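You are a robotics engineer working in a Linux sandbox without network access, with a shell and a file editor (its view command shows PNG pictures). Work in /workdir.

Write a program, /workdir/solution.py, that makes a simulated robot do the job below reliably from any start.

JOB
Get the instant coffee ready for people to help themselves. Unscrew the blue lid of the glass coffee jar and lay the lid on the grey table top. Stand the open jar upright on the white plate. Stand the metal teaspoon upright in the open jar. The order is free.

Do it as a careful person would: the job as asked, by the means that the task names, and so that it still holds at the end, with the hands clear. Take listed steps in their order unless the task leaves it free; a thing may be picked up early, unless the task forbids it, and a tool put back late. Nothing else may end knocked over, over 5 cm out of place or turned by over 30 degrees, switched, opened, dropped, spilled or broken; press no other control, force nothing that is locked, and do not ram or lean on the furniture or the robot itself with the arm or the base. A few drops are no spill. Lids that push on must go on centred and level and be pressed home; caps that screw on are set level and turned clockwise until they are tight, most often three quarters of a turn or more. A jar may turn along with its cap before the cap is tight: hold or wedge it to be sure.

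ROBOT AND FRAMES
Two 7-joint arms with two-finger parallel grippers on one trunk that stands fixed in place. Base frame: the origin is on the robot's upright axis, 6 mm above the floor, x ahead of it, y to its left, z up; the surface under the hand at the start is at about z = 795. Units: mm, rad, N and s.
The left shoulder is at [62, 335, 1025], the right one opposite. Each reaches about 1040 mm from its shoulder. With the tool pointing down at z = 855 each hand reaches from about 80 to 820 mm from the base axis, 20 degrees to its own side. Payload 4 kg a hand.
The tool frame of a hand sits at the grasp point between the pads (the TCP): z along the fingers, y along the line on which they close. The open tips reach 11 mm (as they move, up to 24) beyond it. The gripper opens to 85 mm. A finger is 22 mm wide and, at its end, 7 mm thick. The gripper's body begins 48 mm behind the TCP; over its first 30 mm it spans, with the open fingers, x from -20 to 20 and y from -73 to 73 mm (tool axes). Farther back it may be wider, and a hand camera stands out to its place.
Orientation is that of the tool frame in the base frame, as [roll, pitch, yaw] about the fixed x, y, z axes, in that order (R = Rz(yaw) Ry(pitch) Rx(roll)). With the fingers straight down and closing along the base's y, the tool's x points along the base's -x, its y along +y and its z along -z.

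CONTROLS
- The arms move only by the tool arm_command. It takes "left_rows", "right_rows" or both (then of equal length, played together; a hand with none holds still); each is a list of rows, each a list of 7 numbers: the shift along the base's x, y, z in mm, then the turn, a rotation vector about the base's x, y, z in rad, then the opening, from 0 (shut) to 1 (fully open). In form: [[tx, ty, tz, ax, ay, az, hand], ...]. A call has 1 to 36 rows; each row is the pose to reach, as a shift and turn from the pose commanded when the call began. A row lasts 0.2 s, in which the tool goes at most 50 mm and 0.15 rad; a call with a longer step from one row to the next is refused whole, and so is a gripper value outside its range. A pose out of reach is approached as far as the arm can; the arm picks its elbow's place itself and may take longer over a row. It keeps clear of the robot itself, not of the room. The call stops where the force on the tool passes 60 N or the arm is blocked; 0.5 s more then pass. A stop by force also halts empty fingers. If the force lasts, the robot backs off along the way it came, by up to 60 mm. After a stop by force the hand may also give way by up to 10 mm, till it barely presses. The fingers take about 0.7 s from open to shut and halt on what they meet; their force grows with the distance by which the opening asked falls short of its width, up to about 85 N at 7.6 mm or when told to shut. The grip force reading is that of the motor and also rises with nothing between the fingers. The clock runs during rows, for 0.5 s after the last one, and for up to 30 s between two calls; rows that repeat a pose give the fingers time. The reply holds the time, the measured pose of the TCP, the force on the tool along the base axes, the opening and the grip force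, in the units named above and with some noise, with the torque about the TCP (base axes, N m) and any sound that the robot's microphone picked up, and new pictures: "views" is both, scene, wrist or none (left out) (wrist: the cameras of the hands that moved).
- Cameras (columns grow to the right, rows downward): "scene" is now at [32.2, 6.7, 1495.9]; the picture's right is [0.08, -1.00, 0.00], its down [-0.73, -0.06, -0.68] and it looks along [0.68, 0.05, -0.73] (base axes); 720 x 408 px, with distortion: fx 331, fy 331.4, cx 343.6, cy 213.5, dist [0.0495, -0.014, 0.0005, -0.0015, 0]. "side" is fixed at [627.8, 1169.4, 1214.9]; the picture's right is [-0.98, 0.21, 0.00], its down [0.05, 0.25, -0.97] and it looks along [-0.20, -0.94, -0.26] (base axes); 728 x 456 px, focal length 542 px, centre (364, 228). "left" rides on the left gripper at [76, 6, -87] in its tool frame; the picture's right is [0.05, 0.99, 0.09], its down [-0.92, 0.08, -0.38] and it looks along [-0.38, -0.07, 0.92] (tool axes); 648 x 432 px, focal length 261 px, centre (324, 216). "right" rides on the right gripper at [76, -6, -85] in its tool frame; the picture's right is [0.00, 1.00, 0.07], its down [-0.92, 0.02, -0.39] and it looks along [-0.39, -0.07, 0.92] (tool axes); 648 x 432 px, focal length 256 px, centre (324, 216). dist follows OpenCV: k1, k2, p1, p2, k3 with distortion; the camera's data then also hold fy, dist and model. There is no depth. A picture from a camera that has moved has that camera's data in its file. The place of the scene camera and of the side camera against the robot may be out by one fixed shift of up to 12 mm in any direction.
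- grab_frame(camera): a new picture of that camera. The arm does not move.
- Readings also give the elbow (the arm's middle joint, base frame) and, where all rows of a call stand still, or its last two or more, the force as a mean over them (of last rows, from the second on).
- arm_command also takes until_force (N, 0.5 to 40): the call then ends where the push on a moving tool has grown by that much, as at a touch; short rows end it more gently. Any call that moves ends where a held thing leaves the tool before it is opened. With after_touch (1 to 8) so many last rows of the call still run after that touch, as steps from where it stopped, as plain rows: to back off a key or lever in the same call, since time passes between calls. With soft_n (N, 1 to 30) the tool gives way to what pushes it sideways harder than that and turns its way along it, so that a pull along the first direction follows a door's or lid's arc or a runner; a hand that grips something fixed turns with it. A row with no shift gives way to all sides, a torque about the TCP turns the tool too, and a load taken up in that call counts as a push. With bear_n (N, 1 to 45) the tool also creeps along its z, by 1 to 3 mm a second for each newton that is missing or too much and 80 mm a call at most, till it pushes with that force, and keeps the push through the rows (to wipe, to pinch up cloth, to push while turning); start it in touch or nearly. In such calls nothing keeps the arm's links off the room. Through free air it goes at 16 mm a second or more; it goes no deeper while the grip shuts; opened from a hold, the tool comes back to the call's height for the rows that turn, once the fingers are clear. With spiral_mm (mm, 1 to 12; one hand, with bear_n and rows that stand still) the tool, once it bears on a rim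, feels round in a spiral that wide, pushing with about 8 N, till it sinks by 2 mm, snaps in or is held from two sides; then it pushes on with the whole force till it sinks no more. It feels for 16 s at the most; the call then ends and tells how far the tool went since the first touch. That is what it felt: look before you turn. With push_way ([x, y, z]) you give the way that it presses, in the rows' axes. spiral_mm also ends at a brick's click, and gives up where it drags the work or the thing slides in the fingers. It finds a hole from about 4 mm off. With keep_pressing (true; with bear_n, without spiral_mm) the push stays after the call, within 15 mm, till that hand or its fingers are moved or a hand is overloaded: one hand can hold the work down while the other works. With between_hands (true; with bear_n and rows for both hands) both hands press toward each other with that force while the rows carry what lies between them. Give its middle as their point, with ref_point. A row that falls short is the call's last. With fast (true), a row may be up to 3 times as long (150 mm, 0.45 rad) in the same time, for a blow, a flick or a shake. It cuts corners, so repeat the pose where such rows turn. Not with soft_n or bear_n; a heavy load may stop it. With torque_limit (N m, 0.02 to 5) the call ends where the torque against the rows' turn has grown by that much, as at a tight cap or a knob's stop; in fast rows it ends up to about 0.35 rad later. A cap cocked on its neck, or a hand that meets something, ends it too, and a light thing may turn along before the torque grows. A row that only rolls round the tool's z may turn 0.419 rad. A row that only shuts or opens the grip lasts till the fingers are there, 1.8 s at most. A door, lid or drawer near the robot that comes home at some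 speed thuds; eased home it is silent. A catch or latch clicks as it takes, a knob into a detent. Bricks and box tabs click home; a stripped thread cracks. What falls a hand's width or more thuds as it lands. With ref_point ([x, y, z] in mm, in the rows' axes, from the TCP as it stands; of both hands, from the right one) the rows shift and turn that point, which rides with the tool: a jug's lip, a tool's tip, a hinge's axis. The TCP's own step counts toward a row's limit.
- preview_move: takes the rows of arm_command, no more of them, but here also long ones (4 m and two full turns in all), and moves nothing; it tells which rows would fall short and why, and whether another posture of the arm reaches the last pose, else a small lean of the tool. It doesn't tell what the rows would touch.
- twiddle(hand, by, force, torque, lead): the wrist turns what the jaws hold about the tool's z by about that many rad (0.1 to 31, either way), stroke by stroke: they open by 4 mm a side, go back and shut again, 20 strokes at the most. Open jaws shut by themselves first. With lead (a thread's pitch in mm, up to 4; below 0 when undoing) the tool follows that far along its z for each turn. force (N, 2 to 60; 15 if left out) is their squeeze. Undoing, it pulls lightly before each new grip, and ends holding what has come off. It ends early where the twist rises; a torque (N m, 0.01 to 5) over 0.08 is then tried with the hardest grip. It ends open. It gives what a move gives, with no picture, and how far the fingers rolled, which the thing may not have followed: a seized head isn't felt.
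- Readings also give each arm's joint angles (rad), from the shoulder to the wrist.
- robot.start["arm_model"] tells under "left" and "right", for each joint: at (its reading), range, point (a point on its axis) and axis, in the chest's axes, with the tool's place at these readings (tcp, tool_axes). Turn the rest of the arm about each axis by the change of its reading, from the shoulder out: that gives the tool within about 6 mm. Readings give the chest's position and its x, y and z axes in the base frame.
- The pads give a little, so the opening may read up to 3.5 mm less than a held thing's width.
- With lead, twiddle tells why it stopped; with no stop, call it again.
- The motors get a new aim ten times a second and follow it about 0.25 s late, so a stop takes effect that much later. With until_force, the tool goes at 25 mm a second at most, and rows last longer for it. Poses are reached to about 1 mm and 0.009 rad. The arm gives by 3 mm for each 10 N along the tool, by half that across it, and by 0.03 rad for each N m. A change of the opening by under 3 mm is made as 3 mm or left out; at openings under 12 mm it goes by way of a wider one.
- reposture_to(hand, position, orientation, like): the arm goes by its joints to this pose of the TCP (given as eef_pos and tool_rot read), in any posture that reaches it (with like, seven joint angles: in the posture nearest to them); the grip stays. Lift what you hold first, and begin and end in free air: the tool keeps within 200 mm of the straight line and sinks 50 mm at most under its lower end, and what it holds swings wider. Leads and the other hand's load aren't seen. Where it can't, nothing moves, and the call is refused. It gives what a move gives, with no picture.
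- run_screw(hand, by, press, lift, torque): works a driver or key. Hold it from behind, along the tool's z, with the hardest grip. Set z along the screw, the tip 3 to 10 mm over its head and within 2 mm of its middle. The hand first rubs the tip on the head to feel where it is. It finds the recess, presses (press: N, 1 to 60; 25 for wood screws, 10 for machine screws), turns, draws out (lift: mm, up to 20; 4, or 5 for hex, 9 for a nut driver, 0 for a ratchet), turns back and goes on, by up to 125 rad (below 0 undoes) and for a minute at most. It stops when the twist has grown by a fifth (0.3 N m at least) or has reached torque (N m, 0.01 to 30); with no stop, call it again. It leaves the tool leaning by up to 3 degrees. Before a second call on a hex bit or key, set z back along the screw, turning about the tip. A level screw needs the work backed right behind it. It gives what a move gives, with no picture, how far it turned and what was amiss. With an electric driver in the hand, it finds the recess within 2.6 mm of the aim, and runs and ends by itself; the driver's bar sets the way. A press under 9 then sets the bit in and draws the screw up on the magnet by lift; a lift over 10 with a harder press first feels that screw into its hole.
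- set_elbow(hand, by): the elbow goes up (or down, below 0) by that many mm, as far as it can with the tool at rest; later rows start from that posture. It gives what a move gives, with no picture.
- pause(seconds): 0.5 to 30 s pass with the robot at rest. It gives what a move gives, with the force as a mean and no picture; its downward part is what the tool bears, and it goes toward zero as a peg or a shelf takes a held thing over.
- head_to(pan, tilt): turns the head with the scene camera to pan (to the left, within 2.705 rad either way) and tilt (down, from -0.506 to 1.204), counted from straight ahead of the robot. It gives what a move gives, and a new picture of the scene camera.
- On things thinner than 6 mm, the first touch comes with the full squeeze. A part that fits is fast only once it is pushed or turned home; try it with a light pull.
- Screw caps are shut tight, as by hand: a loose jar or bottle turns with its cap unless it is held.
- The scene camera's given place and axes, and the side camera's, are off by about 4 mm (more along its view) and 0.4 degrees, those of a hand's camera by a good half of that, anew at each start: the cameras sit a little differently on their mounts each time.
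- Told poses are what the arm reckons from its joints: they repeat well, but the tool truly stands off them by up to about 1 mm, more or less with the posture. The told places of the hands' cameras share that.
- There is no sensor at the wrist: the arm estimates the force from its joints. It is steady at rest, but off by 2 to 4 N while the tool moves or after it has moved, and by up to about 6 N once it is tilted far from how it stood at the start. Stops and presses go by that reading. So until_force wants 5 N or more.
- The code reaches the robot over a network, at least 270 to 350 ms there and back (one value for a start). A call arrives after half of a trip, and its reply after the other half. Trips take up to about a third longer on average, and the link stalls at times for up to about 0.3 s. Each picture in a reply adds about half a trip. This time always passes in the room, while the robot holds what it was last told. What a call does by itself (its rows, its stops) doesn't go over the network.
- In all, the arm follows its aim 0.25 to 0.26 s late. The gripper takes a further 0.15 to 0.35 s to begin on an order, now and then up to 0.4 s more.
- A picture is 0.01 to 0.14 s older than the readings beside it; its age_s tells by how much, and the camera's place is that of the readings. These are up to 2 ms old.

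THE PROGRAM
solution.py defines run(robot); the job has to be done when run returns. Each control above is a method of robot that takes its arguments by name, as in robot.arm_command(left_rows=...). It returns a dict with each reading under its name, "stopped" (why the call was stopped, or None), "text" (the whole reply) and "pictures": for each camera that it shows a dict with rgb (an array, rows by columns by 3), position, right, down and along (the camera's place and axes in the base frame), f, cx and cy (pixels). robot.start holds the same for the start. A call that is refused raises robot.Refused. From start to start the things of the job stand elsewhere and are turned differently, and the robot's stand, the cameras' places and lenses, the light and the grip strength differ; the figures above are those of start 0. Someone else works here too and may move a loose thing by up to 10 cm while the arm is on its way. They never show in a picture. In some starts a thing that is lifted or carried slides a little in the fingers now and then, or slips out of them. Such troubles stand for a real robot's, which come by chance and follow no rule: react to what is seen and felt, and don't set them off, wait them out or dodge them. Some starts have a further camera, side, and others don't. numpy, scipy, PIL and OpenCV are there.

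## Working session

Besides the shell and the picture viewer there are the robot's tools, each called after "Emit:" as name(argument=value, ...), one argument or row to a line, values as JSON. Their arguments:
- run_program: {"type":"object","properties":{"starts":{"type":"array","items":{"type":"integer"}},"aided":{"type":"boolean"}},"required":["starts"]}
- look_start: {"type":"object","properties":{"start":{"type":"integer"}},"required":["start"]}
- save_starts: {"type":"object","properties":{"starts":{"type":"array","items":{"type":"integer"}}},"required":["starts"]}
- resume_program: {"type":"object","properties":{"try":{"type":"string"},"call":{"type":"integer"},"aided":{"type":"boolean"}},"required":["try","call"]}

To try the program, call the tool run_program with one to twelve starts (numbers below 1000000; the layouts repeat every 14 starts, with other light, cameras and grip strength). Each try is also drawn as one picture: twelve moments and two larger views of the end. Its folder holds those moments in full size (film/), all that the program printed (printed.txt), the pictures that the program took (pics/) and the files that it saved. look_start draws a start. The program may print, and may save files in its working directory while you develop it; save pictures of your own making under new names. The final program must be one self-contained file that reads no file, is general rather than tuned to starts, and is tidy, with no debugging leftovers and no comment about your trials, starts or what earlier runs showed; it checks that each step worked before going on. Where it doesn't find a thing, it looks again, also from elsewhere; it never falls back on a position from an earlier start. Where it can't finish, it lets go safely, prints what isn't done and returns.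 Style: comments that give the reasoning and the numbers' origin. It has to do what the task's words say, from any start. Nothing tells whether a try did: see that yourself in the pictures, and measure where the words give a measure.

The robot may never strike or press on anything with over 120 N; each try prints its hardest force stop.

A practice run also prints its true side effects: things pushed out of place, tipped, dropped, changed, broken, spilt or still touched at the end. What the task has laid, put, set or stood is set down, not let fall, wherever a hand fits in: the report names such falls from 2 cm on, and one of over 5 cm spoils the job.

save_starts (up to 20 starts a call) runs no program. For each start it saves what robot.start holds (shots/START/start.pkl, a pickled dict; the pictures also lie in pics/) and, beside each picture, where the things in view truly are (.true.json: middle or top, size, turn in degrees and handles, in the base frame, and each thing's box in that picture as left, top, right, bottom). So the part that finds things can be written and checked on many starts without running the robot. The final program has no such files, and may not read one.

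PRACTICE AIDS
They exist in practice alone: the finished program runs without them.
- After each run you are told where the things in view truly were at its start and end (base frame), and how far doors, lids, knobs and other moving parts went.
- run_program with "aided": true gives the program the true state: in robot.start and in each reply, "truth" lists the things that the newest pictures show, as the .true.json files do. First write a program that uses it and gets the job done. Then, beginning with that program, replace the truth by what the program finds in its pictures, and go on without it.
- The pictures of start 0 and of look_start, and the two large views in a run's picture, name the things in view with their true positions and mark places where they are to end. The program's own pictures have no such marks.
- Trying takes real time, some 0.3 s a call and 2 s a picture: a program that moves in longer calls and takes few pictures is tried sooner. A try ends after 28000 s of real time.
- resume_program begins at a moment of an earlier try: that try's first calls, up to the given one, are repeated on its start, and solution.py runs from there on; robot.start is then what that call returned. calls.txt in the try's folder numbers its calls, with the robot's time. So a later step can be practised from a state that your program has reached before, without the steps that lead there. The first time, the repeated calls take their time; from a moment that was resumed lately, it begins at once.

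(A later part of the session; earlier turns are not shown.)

```bash
cd /workdir && ls && wc -l src/*.py && cat src/p3_motion.py
```

```text
__pycache__
dev
ed.py
fin.sh
lg.sh
mk.sh
mont.py
pics
runs
shots
show.py
solution.py
src
src_016
src_017
start0
sv.py
  214 src/p1_geometry.py
  401 src/p2_vision.py
  204 src/p3_motion.py
  850 src/p4_job.py
 1669 total


# ---------------------------------------------------------------------------------------------
# Moving
# ---------------------------------------------------------------------------------------------

TOUCH_FORCE = 6  # just over the 2 to 4 N by which the force reading drifts in motion
SHAPES = {  # points on each thing, in its own frame
    "jar": rings([(JAR_RADIUS, z) for z in (0, 40, 80, 125)] + [(LID_RADIUS, LID_SEAT + LID_HEIGHT)]),
    "lid": rings([(LID_RADIUS, 0), (LID_RADIUS, LID_HEIGHT)]),
    "mug": np.vstack([rings([(MUG_RADIUS, 0), (MUG_RADIUS, MUG_HEIGHT)]),
                      grid([MUG_RADIUS + MUG_HANDLE], [-10, 10], [15, MUG_HEIGHT]).reshape(-1, 3)]),
    "spoon": np.array([(x - SPOON_LENGTH / 2, side * y, z) for x, y, z in SPOON_SHAPE for side in (-1, 1)]),
}
GRIP_WIDTHS = {"jar": (69, 83.5), "lid": (57, 70), "spoon": (1.2, 14)}  # readings that mean "held"


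class Setback(Exception):
    """A step did not work out. The hands let go, and the table is surveyed anew."""


def between(start, end, count):
    """So many poses on the straight way from one pose to another, the last being the end."""
    move, spin = end[:3, 3] - start[:3, 3], turn_between(start, end)
    return [shift(move * t) @ turn(spin * t, start[:3, 3]) @ start for t in np.arange(1, count + 1) / count]


class Rig:
    """The robot with its last readings, what its hands hold and what they must keep clear of."""

    def __init__(self, robot):
        self.robot, self.state = robot, robot.start
        self.arms = {hand: Arm(robot.start, hand) for hand in SIDE}
        self.asked = {hand: self.width(hand) for hand in SIDE}
        self.camera_error = {hand: np.zeros(3) for hand in SIDE}
        self.loads = {}  # hand: (name of the thing, its pose in the tool frame)
        # Upright cylinders as (name, foot, radius, height). Until the first survey the jar
        # could stand anywhere on a top whose height is known only roughly.
        self.obstacles = [("table", TABLE_GUESS * UP, np.inf, JAR_HEIGHT + 50)]

    def call(self, control, **arguments):
        self.state = getattr(self.robot, control)(**arguments)
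        return self.state["stopped"]

    def tool(self, hand):
        pose = shift(self.state[hand + "_eef_pos"])
        pose[:3, :3] = Rotation.from_euler("xyz", self.state[hand + "_tool_rot"]).as_matrix()
        return pose

    def angles(self, hand):
        return np.array(self.state[hand + "_joint angles"])

    def width(self, hand):
        return self.state[hand + "_grip_width"]

    def held(self, hand):
        """The pose of what the hand holds."""
        if hand not in self.loads:
            raise Setback(f"the {hand} hand has lost what it held")
        return self.tool(hand) @ self.loads[hand][1]

    def holder(self, name):
        """The hand that holds the thing, or None. The fingers' opening tells if it has slipped out."""
        for hand, (load, _) in list(self.loads.items()):
            if not GRIP_WIDTHS[load][0] < self.width(hand) < GRIP_WIDTHS[load][1]:
                del self.loads[hand]
        return next((hand for hand, (load, _) in self.loads.items() if load == name), None)

    def parts(self, hand, angles=None, opening=None, loaded=False):
        """The arm as clouds of points, by default as it stands and without its load."""
        on_tool = hand_parts(round(self.width(hand) if opening is None else opening))
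        if loaded and hand in self.loads:
            on_tool = on_tool + [placed(self.loads[hand][1], SHAPES[self.loads[hand][0]])]
        return self.arms[hand].parts(self.angles(hand) if angles is None else angles, on_tool)

    def shoot(self, camera, arms_in_front=SIDE):
        """A new picture, the parts of the robot that may show in it, and the tool that it rides on."""
        picture = self.robot.grab_frame(camera=camera)["pictures"][camera]
        screens = [part for hand in arms_in_front for part in self.parts(hand)
                   if np.linalg.norm(part.mean(0) - picture["position"]) > 40]  # not its own housing
        return picture, screens, self.tool(camera) if camera in SIDE else np.eye(4)

    def look(self, camera, shot=None):
        picture, screens, tool = shot or self.shoot(camera)
        return View(picture, screens, tool[:3, :3] @ self.camera_error.get(camera, np.zeros(3)))

    def gap(self, points, ignore=()):
        """The least distance from the points to an obstacle."""
        return min([np.maximum(apart(points, foot) - radius, points[..., 2] - foot[2] - height).min()
                    for name, foot, radius, height in self.obstacles if name not in ignore], default=np.inf)

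    def arm_gap(self, hand, postures, opening=None):
        """The least distance from the arm in these postures to the other arm, loads included."""
        other = cKDTree(np.vstack(self.parts(OTHER[hand], loaded=True)))
        points = np.vstack([part for angles in postures for part in self.parts(hand, angles, opening, True)])
        return other.query(points, distance_upper_bound=150)[0].min()

    def feasible(self, hand, poses, opening, margin, ignore=("table",), coming_from=None):
        """The arm's postures in the poses, if it reaches them all and keeps the margin; else None."""
        postures = self.arms[hand].follow(poses, coming_from)
        if postures and all(self.gap(np.vstack(self.parts(hand, one, opening)), ignore) > margin for one in postures):
            return postures
        return None

    def strain(self, hand, poses, coming_from=None):
        """How near the poses take the joints to the ends of their ranges; inf if out of reach."""
        arm = self.arms[hand]
        postures = arm.follow(poses, coming_from)
        if postures is None:
            return np.inf
        return np.mean(((2 * np.array(postures) - arm.low - arm.high) / (arm.high - arm.low)) ** 4)

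    def outward(self, hand, point):
        return heading(bearing(point - self.arms[hand].shoulder))

    def leaning(self, hand, pose, most, pivot=None):
        """The pose, leant about the pivot toward the shoulder no more than its reach needs; or None."""
        pivot = pose[:3, 3] if pivot is None else pivot
        axis = np.cross(self.outward(hand, pivot), UP)
        options = (turn(axis * lean, pivot) @ pose for lean in np.arange(0, most + 1e-6, 0.025))
        return next((option for option in options if self.arms[hand].solve(option, any_roll=True) is not None), None)

    def above(self, hand, pose, height):
        return None if pose is None else self.leaning(hand, shift(height * UP) @ pose, 0.5)

    def move(self, hand, poses, step=40.0, force=None):
        """Go through the poses in straight rows. With a force, tells whether a touch ended the move."""
        if any(pose is None for pose in poses):
            raise Setback("a move is out of reach")
        path = [self.tool(hand)]
        for pose in poses:
            rows = max(np.linalg.norm(pose[:3, 3] - path[-1][:3, 3]) / step,
                       np.linalg.norm(turn_between(path[-1], pose)) / 0.12, 1)
            path += between(path[-1], pose, int(np.ceil(rows)))
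        for first in range(1, len(path), 36):
            start, opening = self.tool(hand), min(self.asked[hand] / FULL_OPENING, 1)
            rows = [np.r_[pose[:3, 3] - start[:3, 3], turn_between(start, pose), opening].tolist()
                    for pose in path[first:first + 36]]
            stopped = self.call("arm_command", **{hand + "_rows": rows}, **({"until_force": force} if force else {}))
            if stopped and force and "force" in stopped:
                return True
            if stopped:
                raise Setback(stopped)
        if np.linalg.norm(self.tool(hand)[:3, 3] - path[-1][:3, 3]) > 8:
            raise Setback(f"the {hand} hand fell short of its aim")
        return False

    def feel(self, hand, way, force=TOUCH_FORCE):
        """Creep along a vector and tell whether the hand met something. At 2 mm a row, the stop's
        delay of 0.25 s adds under 10 N."""
        return self.move(hand, [shift(way) @ self.tool(hand)], 2.0, force)

    def grip(self, hand, opening):
        self.asked[hand] = opening
        self.call("arm_command", **{hand + "_rows": [[0.0] * 6 + [float(opening) / FULL_OPENING]] * 2})

    def take(self, hand, name, pose):
        """Shut the fingers on a thing at that pose, and tell by their opening whether they have it."""
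        self.grip(hand, 0)
        if GRIP_WIDTHS[name][0] < self.width(hand) < GRIP_WIDTHS[name][1]:
            self.loads[hand] = (name, np.linalg.solve(self.tool(hand), pose))
        return hand in self.loads

    def release(self, hand, opening=FULL_OPENING):
        self.grip(hand, opening)
        self.loads.pop(hand, None)

    def travel(self, hand, pose):
        """Go to a pose by the joints. Where something is in the way, the whole arm is raised about
        its shoulder at one end of the way or both, which is within reach from any posture."""
        arm, start = self.arms[hand], self.angles(hand)
        goal = None if pose is None else arm.solve(pose)
        if goal is None:
            raise Setback(f"the {hand} hand cannot reach its aim")
        if np.allclose(self.tool(hand)[:3], pose[:3], atol=(0.02, 0.02, 0.02, 2)) and start[5] * goal[5] > 0:
            return

        def steps(a, b):
            return np.linspace(a, b, 2 + int(np.abs((b - a) * (12, 12, 8, 10, 4, 6, 3)).max()))[1:]

        def slack(postures):
            """By how much the arm keeps over 35 mm from things and 50 mm from the other arm."""
            return min(min(self.gap(np.vstack(self.parts(hand, angles, loaded=True))) for angles in postures) - 35,
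                       self.arm_gap(hand, postures) - 50)

        enough = min(0, slack([start, goal]) - 2)
        raised, best = -arm.signs * np.eye(7)[1], (-np.inf, None)
        for first, last in sorted(itertools.product((0, 0.15, 0.35, 0.6), repeat=2), key=sum):
            route = [start] + [start + first * raised] * (first > 0) + [goal + last * raised] * (last > 0) + [goal]
            best = max(best, (slack(np.vstack([steps(*leg) for leg in zip(route, route[1:])])), route),
                       key=lambda option: option[0])
            if best[0] >= enough:
                break
        if best[0] < min(enough, -20):
            raise Setback(f"the {hand} arm has no clear way")
        for angles in best[1][1:]:
            aim = arm.chain(angles)[1]
            try:
                stopped = self.call("reposture_to", hand=hand, position=aim[:3, 3].tolist(), like=angles.tolist(),
                                    orientation=Rotation.from_matrix(aim[:3, :3]).as_euler("xyz").tolist())
                if stopped:
                    raise Setback(stopped)
            except self.robot.Refused:  # it wants more room between the hands than rows do
                self.move(hand, [arm.chain(step)[1] for step in steps(self.angles(hand), angles)])
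```

```bash
cd /workdir && cat src/p1_geometry.py
```

```text
"""Open the coffee jar, lay its lid on the table, stand it on the plate and stand the spoon in it.

The program works in rounds: it surveys the table, does the first step that is still missing and
surveys again. A thing that was moved or has slipped away is thus simply found anew.

  Jar:   one hand holds it by its waist from the side, the other unscrews the lid from above and
         lays it on bare table top; then the first hand carries the jar low over to the plate.
  Spoon: it is shorter than the jar is deep, so it can be set down in there only by fingers that
         point along it. One hand picks it off the table and offers the handle to the other.

Lengths are in mm, forces in N, angles in rad. A pose is a 4 x 4 matrix in the base frame.
"""
import functools
import itertools
import warnings

import cv2
import numpy as np
from scipy import ndimage
from scipy.spatial import cKDTree
from scipy.spatial.transform import Rotation

warnings.filterwarnings("ignore", category=RuntimeWarning)  # NaN stands for "not seen" throughout

# Sizes of the things, as measured on them. Fits and grips allow for a few percent either way.
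JAR_PROFILE = ((34, 3), (38, 10), (38.5, 38), (35, 60), (38.5, 88), (38.5, 110))  # the coffee's (radius, height)
JAR_RADIUS, JAR_HEIGHT, JAR_FLOOR = 40, 163, 7
WAIST_HEIGHT = 65
LID_RADIUS, LID_HEIGHT, LID_SEAT = 32.5, 26, 141  # seat: the lid's lower edge over the jar's foot
PLATE_RADIUS, PLATE_HEIGHT, PLATE_FLOOR, PLATE_WELL = 100, 20, 6, 60
WELL_PLAY = 22  # the jar's foot is 26 mm smaller than the plate's flat well; 4 go to seeing
MUG_RADIUS, MUG_HEIGHT, MUG_HANDLE = 39, 95, 38
TABLE_DEPTH, TABLE_WIDTH = 600, 1200
TABLE_GUESS = 795  # the top's height as the task gives it; the survey measures it
SPOON_LENGTH, SPOON_NECK = 140, 94
SPOON_SHAPE = np.array([  # from the handle's end: distance, half width, height over the table
    (0, 2.5, 2), (5, 4.8, 3), (50, 3.9, 8), (85, 2.2, 13), (94, 3.5, 11), (100, 9.5, 11),
    (107, 13, 11), (116, 14.5, 11), (126, 13, 11), (134, 9, 11), (140, 2, 11)])

UP = np.array([0.0, 0.0, 1.0])
SIDE = {"left": 1, "right": -1}
OTHER = {"left": "right", "right": "left"}
FULL_OPENING = 85


# ---------------------------------------------------------------------------------------------
# Geometry and the robot's body
# ---------------------------------------------------------------------------------------------

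def unit(vector):
    return np.asarray(vector, float) / np.linalg.norm(vector, axis=-1, keepdims=True)


def heading(angle):
    return np.array([np.cos(angle), np.sin(angle), 0.0])


def bearing(vector):
    return np.arctan2(vector[1], vector[0])


def wrap(angle):
    return (angle + np.pi) % (2 * np.pi) - np.pi


def apart(a, b):
    """Distance as seen from above."""
    return np.linalg.norm(np.asarray(a)[..., :2] - np.asarray(b)[..., :2], axis=-1)


def make_pose(position, z, x):
    """The pose with this z axis whose x axis comes nearest to the one given."""
    z = unit(z)
    x = unit(x - z * np.dot(x, z))
    pose = np.eye(4)
    pose[:3] = np.column_stack([x, np.cross(z, x), z, position])
    return pose


def shift(vector):
    pose = np.eye(4)
    pose[:3, 3] = vector
    return pose


def turn(vector, centre=(0, 0, 0)):
    """A turn by a rotation vector about a point."""
    pose = np.eye(4)
    pose[:3, :3] = cv2.Rodrigues(np.asarray(vector, float))[0]
    pose[:3, 3] = centre - pose[:3, :3] @ centre
    return pose


def turn_between(start, end):
    return Rotation.from_matrix(end[:3, :3] @ start[:3, :3].T).as_rotvec()


def placed(pose, points):
    return np.asarray(points) @ pose[:3, :3].T + pose[:3, 3]


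def grid(xs, ys, zs=0.0):
    """All combinations of the coordinates, as an array (x, y[, z], 3)."""
    points = np.stack(np.meshgrid(xs, ys, zs, indexing="ij"), -1).astype(float)
    return points if np.ndim(zs) else points[:, :, 0]


def rings(profile, count=12):
    """Points round the z axis for each (radius, height)."""
    angles = np.arange(count) * 2 * np.pi / count
    return np.array([(r * np.cos(a), r * np.sin(a), z) for r, z in profile for a in angles])


def tube(start, end, radius):
    """Points on a cylinder, close enough together to measure clearances by them."""
    axis = end - start
    heights = np.linspace(0, np.linalg.norm(axis), 8)
    across = np.eye(3)[np.argmin(np.abs(axis))]
    return placed(make_pose(start, axis, across), rings([(radius, z) for z in heights], 8))


def tip_reach(opening):
    """How far the tips stand beyond the TCP: on their 57 mm links, 11 mm open and 24 mm shut."""
    return np.sqrt(57 ** 2 - (opening / 2 - 5) ** 2) - 32.5


@functools.cache
def hand_parts(opening):
    """The hand as convex clouds of points in its tool frame, the two fingers first."""
    span, tip, inner = np.linspace, tip_reach(opening), opening / 2
    finger = grid([-11, 11], [inner, inner + 14], span(tip - 40, tip, 3)).reshape(-1, 3)
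    links = np.vstack([grid([-20, 20], [inner, inner + 22], tip - 42),
                       grid([-20, 20], [inner / 2 + 5, max(inner + 32, 50)], -55),
                       grid([-20, 20], [10, 66], -85)]).reshape(-1, 3)
    camera = grid(span(63, 98, 3), [-13, 13], span(-115, -80, 3))
    vision_module = grid(span(33, 80, 3), span(-45, 45, 4), [-165, -130])
    plug = grid([-56, -32], [-14, 14], span(-120, -80, 3))
    palm = grid([-20, 20], span(-38, 38, 3), [-78, -48])
    body = rings([(38, -78), (38, -115)] + [(46, z) for z in span(-150, -350, 6)])
    mirror = (1, -1, 1)
    parts = [finger, finger * mirror, links, links * mirror, palm, plug, body, camera, vision_module]
    return [part.reshape(-1, 3) for part in parts]


class Arm:
    """Kinematics of one arm. Its joint axes run z, y, z, y, z, y, z when all read zero."""

    def __init__(self, start, hand):
        model = start["arm_model"][hand]
        chest = shift(start["chest position"])
        chest[:3, :3] = np.transpose(start["chest axes"])
        self.readings = np.array(model["at"])
        self.points = placed(chest, model["point"])
        self.axes = unit(model["axis"] @ chest[:3, :3].T)
        self.tool = chest @ make_pose(model["tcp"], model["tool_axes"][2], model["tool_axes"][0])
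        # Near the end of a joint's range, rows make the arm swing its elbow about.
        self.low, self.high = (np.array(model["range"]) + (0.18, -0.18)).T
        self.low[3] = 0.35  # nor can it follow rows with a straight elbow

        joints, self.zero_tool = self.chain(np.zeros(7))
        self.signs = np.sign([axis[1 if i % 2 else 2] for i, (_, axis) in enumerate(joints)])
        heights = [joints[i][0][2] for i in (1, 3, 5)] + [self.zero_tool[2, 3]]
        self.shoulder = np.append(joints[0][0][:2], heights[0])
        self.upper, self.fore, self.hand = np.diff(heights)

    def chain(self, angles):
        """Each joint's point and axis, and the tool's pose."""
        motion, joints = np.eye(4), []
        for point, axis, change in zip(self.points, self.axes, angles - self.readings):
            joints.append((placed(motion, point), motion[:3, :3] @ axis))
            motion = motion @ turn(axis * change, point)
        return joints, motion @ self.tool

    def solve(self, pose, coming_from=None, any_roll=False):
        """Joint angles that reach the pose with the elbow on top, or None. Of the wrist's two ways
        to bend, rows keep the one that the arm comes from; else the less twisted is tried first."""
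        if pose is None:
            return None
        wrist = pose[:3, 3] - self.hand * pose[:3, 2] - self.shoulder
        cosine = (wrist @ wrist - self.upper ** 2 - self.fore ** 2) / (2 * self.upper * self.fore)
        if abs(cosine) > 1:
            return None
        swing, bend = bearing(wrist), np.arccos(cosine)
        lean = np.arccos(unit(wrist)[2]) - np.arctan2(self.fore * np.sin(bend), self.upper + self.fore * cosine)
        forearm = turn((0, 0, swing)) @ turn((0, lean + bend, 0))
        rest = forearm[:3, :3].T @ pose[:3, :3] @ self.zero_tool[:3, :3].T
        if rest[2, 2] > np.cos(0.3):  # with a straight wrist, small moves need large turns
            return None
        sign = 1 if rest[0, 2] >= 0 else -1
        for flip in (sign, -sign) if coming_from is None else (np.sign(coming_from[5] * self.signs[5]),):
            angles = self.signs * np.array([
                swing, lean, 0, bend, bearing(flip * rest[:, 2]), flip * np.arccos(rest[2, 2]),
                np.arctan2(flip * rest[2, 1], -flip * rest[2, 0])])
            if np.all(((self.low < angles) & (angles < self.high))[:6 if any_roll else 7]):
                return angles
        return None

    def follow(self, poses, angles=None):
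        """The postures in which rows take the arm through the poses, or None if they cannot."""
        postures = []
        for pose in poses:
            before, angles = angles, self.solve(pose, angles)
            if angles is None or before is not None and np.abs(angles - before).max() > 1.5:
                return None
            postures.append(angles)
        return postures

    def parts(self, angles, on_tool):
        """What rides on the tool, the forearm and the upper arm, as clouds in the base frame."""
        joints, tool = self.chain(angles)
        elbow, wrist = joints[3][0], joints[5][0]
        beyond = 45 * unit(wrist - elbow)  # the joints' housings stand out past their axes
        return ([placed(tool, part) for part in on_tool]
                + [tube(elbow - beyond, wrist + beyond, 52), tube(self.shoulder, elbow, 62)])
```

```bash
cd /workdir && sed -n 1,430p src/p4_job.py
```

```text
# ---------------------------------------------------------------------------------------------
# What is known of the table
# ---------------------------------------------------------------------------------------------

# Where the hands survey from, as (x, |y|, forward tilt), 400 mm over the top. Even with the narrowest
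# lens, each place on the table then shows in two to six pictures. The last is also where they rest.
STANDS = ((330, 170, 0.35), (520, 150, 0.6), (700, 260, 0.65), (490, 450, 0.5))
# Offsets (x, |y|) of the stands for looking again, when something was not found.
ELSEWHERE = ((0, 0), (-30, 110), (35, 30), (-50, 60))


def stand_pose(hand, stand, offset=(0, 0)):
    x, y, tilt = stand
    position = (x + offset[0], SIDE[hand] * (y + offset[1]), TABLE_GUESS + 400)
    return make_pose(position, (np.sin(tilt), 0, -np.cos(tilt)), heading(0))


def from_line(points, start, end):
    """Distance, as seen from above, of points from the stretch between two places."""
    way = (end - start)[:2]
    share = np.clip((points - start)[..., :2] @ way / max(way @ way, 1), 0, 1)
    return apart(points, start[:2] + share[..., None] * way)


def cheapest(costs):
    """Up to 60 points of AREA, 15 mm apart at least, by rising cost."""
    for _ in range(60):
        if np.isfinite(costs.min()):
            spot = AREA.reshape(-1, 3)[np.argmin(costs)]
            costs[apart(AREA, spot) < 15] = np.inf
            yield spot


class Scene:
    """Feet of the round things, poses of mug and spoon (None if not found), and maps over AREA."""

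    def __init__(self, rig):
        self.rig = rig
        self.table = self.plate = self.jar = self.lid = self.mug = self.spoon = None
        self.inside = None  # distance inside the table's outline
        self.ground = None  # AREA at the height of the table or, where that stands, half that of the plate
        self.room = None  # radius of bare top round each cell
        self.ever_room = 0.0  # the same, at its largest so far: it tells what the lid now covers
        self.not_bare = []  # places that looked bare but did not feel so
        self.spoons = []  # all that looks like the spoon from afar, the likeliest first
        self.missed_pinches = []  # where the fingers shut without getting it
        self.jar_unseen = None  # where a close look last failed to make out the jar
        self.misses = 0
        self.begun = self.lid_laid = self.spoon_in_jar = False

    def survey(self, spoon_wanted):
        rig, shots = self.rig, []
        for stand in STANDS:
            for hand in SIDE:
                rig.travel(hand, stand_pose(hand, stand, ELSEWHERE[self.misses % len(ELSEWHERE)]))
            shots += [(hand, rig.shoot(hand)) for hand in SIDE]
        if self.table is None:
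            for hand in SIDE:
                rig.camera_error[hand] = camera_error([(shot[0], shot[2]) for name, shot in shots if name == hand])
        views = [rig.look(hand, shot) for hand, shot in shots]
        # The head's camera is too far out to measure by, but its angle helps to rule things out.
        self.read(views, rig.look("scene"), spoon_wanted)
        if any(thing is None for thing in [self.plate, self.jar, self.lid] + [self.spoon] * spoon_wanted):
            self.misses += 1
        self.publish()

    def read(self, views, head_view, spoon_wanted):
        if self.table is None or self.misses and not self.begun:
            self.table = table_height(views, TABLE_GUESS)
            self.inside = find_table_top(views, head_view, self.table, STANDS[-1][0] * heading(0))
            lid = find_lid(views, self.inside > 10, [self.table + LID_SEAT])
            if lid is not None:  # the lid on the jar is nearer to the cameras and tells the height twice as well
                self.table = (self.table + 2 * (lid[2] - LID_SEAT)) / 3
        where, all_views = self.inside > 10, views + [head_view]

        self.plate = find_plate(views, where, self.table)
        on_plate = np.zeros_like(where) if self.plate is None else apart(AREA, self.plate) < PLATE_RADIUS
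        self.ground = AREA + (self.table + PLATE_HEIGHT / 2 * on_plate[..., None]) * UP
        self.mug = find_mug(all_views, where, self.table)
        self.lid = find_lid(views, where, self.table + np.array([0, PLATE_HEIGHT, LID_SEAT]))

        def foot_under(point):
            return np.append(point[:2], self.table + PLATE_FLOOR * on_plate[cell_of(point)])

        if self.lid is not None and self.lid[2] > self.table + LID_SEAT / 2:
            jar = self.lid
        else:
            if self.lid is not None:  # from above, it is a dark disc like the jar
                where = where & (apart(AREA, self.lid) > 2 * LID_RADIUS)
            jar = find_jar(all_views, where, self.table)
            if jar is None:
                jar = find_clear_jar(all_views, where, self.table + PLATE_FLOOR)
            else:
                jar, _ = fit_outline(views, "coffee_or_label", JAR_PROFILE, foot_under(jar), FOOT_SEARCH[1:])
        self.jar = None if jar is None else foot_under(jar)

        tall = [SHAPES[name] + foot for name, foot in (("jar", self.jar), ("lid", self.lid)) if foot is not None]
        tall += [] if self.mug is None else [placed(self.mug, SHAPES["mug"])]
        for view in views:
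            view.hide(tall)
        self.room = plain_room(flat_edges(views, self.table), self.inside > 0)
        if self.plate is not None:
            self.room = np.minimum(self.room, apart(AREA, self.plate) - PLATE_RADIUS)
        self.ever_room = np.maximum(self.ever_room, self.room)

        spoons = find_spoons(views, self.inside > 10, self.ground) if spoon_wanted else []
        self.spoons = [pose for pose, score in spoons[:3] if score > 0.02]
        self.spoon = self.spoons[0] if self.spoons else None

    def publish(self):
        """Tell the rig what stands in its way. The mug gets 8 mm extra, since it is never seen closely."""
        obstacles = [("table", self.table * UP, np.inf, 0), ("trunk and head", np.zeros(3), 130, np.inf),
                     ("plate", self.plate, PLATE_RADIUS, PLATE_HEIGHT),
                     ("jar", self.jar, JAR_RADIUS, LID_SEAT + LID_HEIGHT),
                     ("lid", None if self.jar_shut() else self.lid, LID_RADIUS, LID_HEIGHT)]
        if self.mug is not None:
            handle = placed(self.mug, (MUG_RADIUS + MUG_HANDLE / 2, 0, 0))
            obstacles += [("mug", self.mug[:3, 3], MUG_RADIUS + 8, MUG_HEIGHT),
                          ("mug", handle, MUG_HANDLE / 2 + 8, MUG_HEIGHT - 10)]
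        self.rig.obstacles = [one for one in obstacles if one[1] is not None and not self.rig.holder(one[0])]

    def put_jar(self, foot):
        if self.jar_shut():
            self.lid = self.lid + foot - self.jar
        self.jar = foot
        self.publish()

    def confirms_jar(self, seen, within):
        """Whether a close look agrees with the survey; if not, that calls for a new survey.

        One picture may fail against a difficult background. So where the new survey has found
        the jar in the same place again, the survey holds.
        """
        if seen is not None and apart(seen, self.jar) < within:
            return True
        if self.jar_unseen is None or apart(self.jar_unseen, self.jar) > 10:
            self.jar_unseen = self.jar
            raise Setback("the jar is not where it was")
        return False

    def jar_shut(self):
        return self.jar is not None and self.lid is not None and apart(self.lid, self.jar) < JAR_RADIUS

    def jar_on_plate(self, within=PLATE_RADIUS):
        return self.jar is not None and self.plate is not None and apart(self.jar, self.plate) < within

    def lid_on_table(self):
        """A lid that has only fallen there has not been laid down."""
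        return (self.lid_laid and self.lid is not None and self.lid[2] < self.table + 12
                and self.ever_room[cell_of(self.lid)] > LID_RADIUS - 8)

    def from_spoon(self, points):
        if self.spoon is None:
            return np.inf
        return from_line(points, *placed(self.spoon, [(-SPOON_LENGTH / 2, 0, 0), (SPOON_LENGTH / 2, 0, 0)]))


# ---------------------------------------------------------------------------------------------
# The lid
# ---------------------------------------------------------------------------------------------

def lid_grips(rig, hand, lid):
    """Top grips on the lid, those with the camera outward first. The tips end 7 mm over its edge."""
    outward = bearing(rig.outward(hand, lid))
    return [make_pose(lid + (7 + tip_reach(2 * LID_RADIUS)) * UP, -UP, heading(outward + yaw))
            for yaw in sorted(np.arange(-2, 2.1, 0.4), key=abs)]


def lid_reach(rig, hand, lid, opening):
    """A pose over a lid on the table and one that grips it, or None. Leant by 0.2 rad at most, the
    lid's middle has 6 mm to settle."""
    for grip in sorted(lid_grips(rig, hand, lid), key=lambda grip: np.linalg.norm(turn_between(rig.tool(hand), grip))):
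        grip = rig.leaning(hand, grip, 0.2, lid)
        poses = [rig.above(hand, grip, 60), grip]
        postures = rig.feasible(hand, poses, opening, 8, ("table", "lid"))
        if postures and rig.arm_gap(hand, postures, opening) > 35:
            return poses
    return None


def lid_spot_costs(rig, scene, hand, jar):
    """Over AREA: how bad a place each cell is for the lid, while the jar stands at the given foot."""
    room = np.minimum(scene.room, apart(AREA, jar) - 2 * JAR_RADIUS)
    reach = apart(AREA, rig.arms[hand].shoulder)
    off_way = from_line(AREA, jar, scene.plate)
    costs = (10 * np.maximum(0, LID_RADIUS + 20 - room)  # well clear of sheets and the table's edge
             + 2 * np.maximum(0, reach - 700)  # beyond that the hand has to lean
             + 4 * np.maximum(0, 100 - scene.from_spoon(AREA))  # fingers need room beside the spoon
             + np.maximum(0, 90 - off_way)  # the jar should not pass over it
             + 0.3 * apart(AREA, jar) + np.maximum(0, 100 - scene.inside)  # a short way, and far from the floor
             + 0.5 * from_line(AREA, scene.jar, scene.plate))  # far off, a blank pad can pass for table
    return np.where((room > LID_RADIUS + 2) & (reach < 775), costs, np.inf)


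def lay_lid(rig, scene):
    hand = rig.holder("lid")
    if not hand:
        raise Setback("the lid has slipped out")
    costs = lid_spot_costs(rig, scene, hand, scene.jar)
    for place in scene.not_bare:
        costs[apart(AREA, place) < 150] = np.inf
    for spot in cheapest(costs):
        spot = spot + scene.table * UP
        poses = lid_reach(rig, hand, spot, FULL_OPENING)
        if poses is None:
            continue
        # Across at about the height that it has, and then straight down.
        height = np.clip(rig.held(hand)[2, 3] - scene.table + 10, 60, JAR_HEIGHT + 50)
        rig.travel(hand, rig.above(hand, poses[1], height))
        rig.move(hand, [rig.above(hand, poses[1], level) for level in np.linspace(height, 45, 4)[1:]], 30.0)
        # Should the lid slide up between the pads as it lands, the tips feel the table 7 mm later.
        touched = rig.move(hand, [poses[1], shift(-22 * UP) @ poses[1]], 2.0, TOUCH_FORCE)
        if touched and rig.tool(hand)[2, 3] < poses[1][2, 3] + 18:  # a slide in the fingers may explain 18
            rig.release(hand)
            scene.lid, scene.lid_laid = spot, True
            scene.publish()
            rig.move(hand, poses[:1])
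            return
        scene.not_bare.append(spot)
        costs[apart(AREA, spot) < 150] = np.inf
        rig.move(hand, poses[:1])
    raise Setback("no bare table top for the lid is within reach")


def move_lid(rig, scene):
    """Lay the lid on bare table top, from the hand or from where it has come to lie."""
    if not rig.holder("lid"):
        hand = min(SIDE, key=lambda hand: apart(scene.lid, rig.arms[hand].shoulder))

        def plan():
            return lid_reach(rig, hand, scene.lid, FULL_OPENING)

        def see():
            return find_lid([rig.look(hand)], around(scene.lid), [scene.lid[2]])

        poses = close_in(rig, scene, hand, "lid", plan, see)
        if rig.move(hand, poses, 5.0, TOUCH_FORCE) or not rig.take(hand, "lid", shift(scene.lid)):
            raise Setback("the fingers did not get round the lid")
        scene.publish()
        rig.move(hand, poses[:1])
    lay_lid(rig, scene)


def unscrew(rig, scene, hand):
    """Take the lid off the jar, which stands on its foot in the other hand's grip."""
    def plan():
        for grip in lid_grips(rig, hand, scene.lid):
            poses = [rig.above(hand, grip, 70), rig.above(hand, grip, 30), rig.leaning(hand, grip, 0.03)]
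            if rig.feasible(hand, poses, FULL_OPENING, 8):
                return poses
        return None

    def see():
        view = rig.look(hand, rig.shoot(hand, [hand]))  # the other hand is behind the lid
        return find_lid([view], apart(AREA, scene.lid) < 30, [scene.lid[2]])

    poses = close_in(rig, scene, hand, "lid", plan, see)
    rig.move(hand, poses[1:2])
    if rig.move(hand, poses[2:], 5.0, TOUCH_FORCE):
        raise Setback("the fingers met the lid's top")
    for _ in range(3):
        # The thread takes about one turn. The torque lets a tight lid be tried with the hardest grip.
        rig.call("twiddle", hand=hand, by=-9, force=40, torque=3, lead=-3)
        seat = rig.tool(hand)
        if not rig.take(hand, "lid", shift(scene.lid + seat[:3, 3] - poses[2][:3, 3])):
            raise Setback("the fingers have lost the lid")
        # A lid that is still on its thread holds the hand back within a few mm.
        if not rig.move(hand, [rig.above(hand, seat, 20)], 3.0, 2 * TOUCH_FORCE):
            rig.move(hand, [rig.above(hand, seat, 45)])
            scene.lid = None
            return
        rig.move(hand, [seat])
        rig.release(hand, 2 * LID_RADIUS + 9)
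    raise Setback("the lid does not come off")


def close_in(rig, scene, hand, name, plan, see):
    """Go to the first of the planned poses and look at the thing from there, until it is where the
    plan took it to be. Gives the poses planned for where it was seen last."""
    settled = False
    for _ in range(5):
        poses = plan()
        if poses is None:
            raise Setback(f"the {hand} hand cannot get at the {name}")
        if settled:
            return poses
        rig.travel(hand, poses[0])
        seen = see()
        if seen is None:
            raise Setback(f"the {name} is not where it was")
        settled = np.linalg.norm(seen - getattr(scene, name)) < 12
        setattr(scene, name, seen)
        note("close_in", name, scene)
        scene.publish()
    raise Setback(f"the {name} does not stay in its place")


# ---------------------------------------------------------------------------------------------
# The jar
# ---------------------------------------------------------------------------------------------

# Pitched down by 10 degrees, the hand's plug stays 24 mm over the table, above the plate's rim,
# and its camera stays out of the circle of the fingers that turn the lid.
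SIDE_PITCH = np.radians(10)
CARRY_HEIGHT = 38  # clears the plate's rim and the pad of paper, with a margin for sliding
LIFTING_REACH = 870  # from about 920 mm out, the shoulder's motor cannot raise the jar


def side_grip(foot, azimuth):
    way = heading(azimuth) * np.cos(SIDE_PITCH) - UP * np.sin(SIDE_PITCH)
    return make_pose(foot + WAIST_HEIGHT * UP - 4 * way, way, UP)


def backed(pose, distance):
    return pose @ shift((0, 0, -distance))


def carry_path(rig, hand, angles, grip, start, goal):
    """Poses that carry the jar upright from one foot to another, the last with it set down, and the
    arm's posture there; or None. The jar turns about its own axis as suits the arm, and there is
    room to draw the hand back."""
    if apart([start, goal], rig.arms[hand].shoulder).max() > LIFTING_REACH:
        return None
    for lift in (CARRY_HEIGHT * UP, (CARRY_HEIGHT + MUG_HEIGHT) * UP):
        if rig.gap(SHAPES["jar"] + np.linspace(start, goal, 30)[:, None] + lift, ("jar",)) < 8:
            continue
        paths = []
        for spin in np.arange(-2.4, 2.5, 0.15):
            end = shift(goal) @ turn(spin * UP)
            jars = [shift(start + lift)] + between(shift(start + lift), shift(lift) @ end, 8) + [end]
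            path = [jar @ shift(-start) @ grip for jar in jars]
            paths.append(path + [backed(path[-1], 90)])
        for path in sorted(paths, key=lambda path: rig.strain(hand, path, angles)):
            postures = rig.feasible(hand, path, FULL_OPENING, 6, ("table", "jar"), angles)
            if postures:
                return path[:-1], postures[-2]
    return None


def opening_places(rig, scene, goal):
    """Pairs of a holding hand and a foot where the other hand can unscrew from straight above,
    the best first: with little carrying, above all of the open jar, and a good spot for the lid."""
    options = []
    for top in SIDE:
        def suits(foot):
            grip = lid_grips(rig, top, foot + LID_SEAT * UP)[0]
            spare = shift(20 * UP + 15 * rig.outward(top, foot)) @ grip
            return rig.feasible(top, [grip, spare], FULL_OPENING, 30, ("jar",))

        def carrying(foot):
            return sum(weight * leg + 200 * (leg > 0)
                       for weight, leg in ((1, apart(foot, scene.jar)), (2, apart(foot, goal))))

        free = (foot for foot in sorted(free_feet(rig, scene), key=carrying)
                if apart(foot, rig.arms[top].shoulder) < 690 and suits(foot))
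        for foot in [foot for foot in (scene.jar, goal) if suits(foot)] + list(itertools.islice(free, 0, 60, 15)):
            cost = carrying(foot) + min(2000, lid_spot_costs(rig, scene, top, foot).min())
            options.append((cost, OTHER[top], foot))
    return [option[1:] for option in sorted(options, key=lambda option: option[0])]


def free_feet(rig, scene):
    """Places, 20 mm apart, where the jar can stand for a while and either hand can lift it."""
    feet = AREA[::10, ::10] + scene.table * UP
    free = (scene.inside[::10, ::10] > 70) & (scene.from_spoon(feet) > JAR_RADIUS + 35)
    for arm in rig.arms.values():
        free &= apart(feet, arm.shoulder) < LIFTING_REACH - 30
    return [foot for foot in feet[free] if rig.gap(SHAPES["jar"] + foot, ("table", "jar")) > 30]


def jar_routes(rig, scene):
    """A hand and the feet at which it sets the jar down in turn, the best first. A shut jar is opened
    at the first foot. Where no hand can go all the way, the other one goes on in the next round."""
    goal = scene.jar if scene.jar_on_plate(WELL_PLAY) else scene.plate + PLATE_FLOOR * UP
    if scene.jar_shut():
        places = opening_places(rig, scene, goal)
        yield from ((hand, [foot, goal]) for hand, foot in places)
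        yield from ((hand, [foot]) for hand, foot in places)
    else:
        near, far = sorted(SIDE, key=lambda hand: apart(goal, rig.arms[hand].shoulder))
        yield from ((near, [goal]), (far, [goal]))
        feet = sorted(free_feet(rig, scene), key=lambda foot: apart(foot, scene.jar) + 1.2 * apart(foot, goal))
        yield from ((far, [foot]) for foot in feet[:100:10] if apart(foot, scene.jar) > JAR_RADIUS)


def plan_jar(rig, scene):
    """The holding hand, the side from which it comes, and its route."""
    for hand, route in jar_routes(rig, scene):
        ahead = bearing(rig.outward(hand, scene.jar))

        def awkwardness(swing):  # an arm that comes round from its own side leaves the other one more room
            return rig.strain(hand, jar_approach(scene.jar, ahead + swing)) + 0.1 * (swing * SIDE[hand] > 0)

        for azimuth in ahead + np.array(sorted(np.arange(-2, 2, 0.1), key=awkwardness)):
            path = jar_approach(scene.jar, azimuth)
            postures = rig.feasible(hand, path, FULL_OPENING, 6, ("table", "jar"))
            leg = postures and (path, postures[-1])
            for start, goal in zip([scene.jar] + route, route):
                if leg and apart(start, goal) > 0:
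                    leg = carry_path(rig, hand, leg[1], leg[0][-1], start, goal)
            if leg:
                return hand, azimuth, route
    raise Setback("no hand can take the jar to the plate")


def jar_approach(foot, azimuth):
    """From 130 mm the whole jar and its surroundings are in view; at 65 mm the tips are about to pass it."""
    return [backed(side_grip(foot, azimuth), distance) for distance in (130, 65, 0)]


def sight_jar(rig, scene, hand):
    """Correct the jar's place by a close look from the side."""
    seen = find_jar([rig.look(hand)], around(scene.jar), scene.jar[2])
    if seen is not None and apart(seen, scene.jar) > JAR_RADIUS:
        raise Setback("the jar has been moved")
    if scene.confirms_jar(seen, 15):
        scene.put_jar(seen)
        note("close_in", "jar", scene)


def take_jar(rig, scene, hand, azimuth):
    rig.travel(hand, jar_approach(scene.jar, azimuth)[0])
    for stage in (0, 1):
        sight_jar(rig, scene, hand)
        if rig.move(hand, jar_approach(scene.jar, azimuth)[stage:stage + 2], 10.0, TOUCH_FORCE):
            raise Setback("the hand met something on its way round the jar")
    if not rig.take(hand, "jar", shift(scene.jar)):
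        raise Setback("the fingers missed the jar")
```

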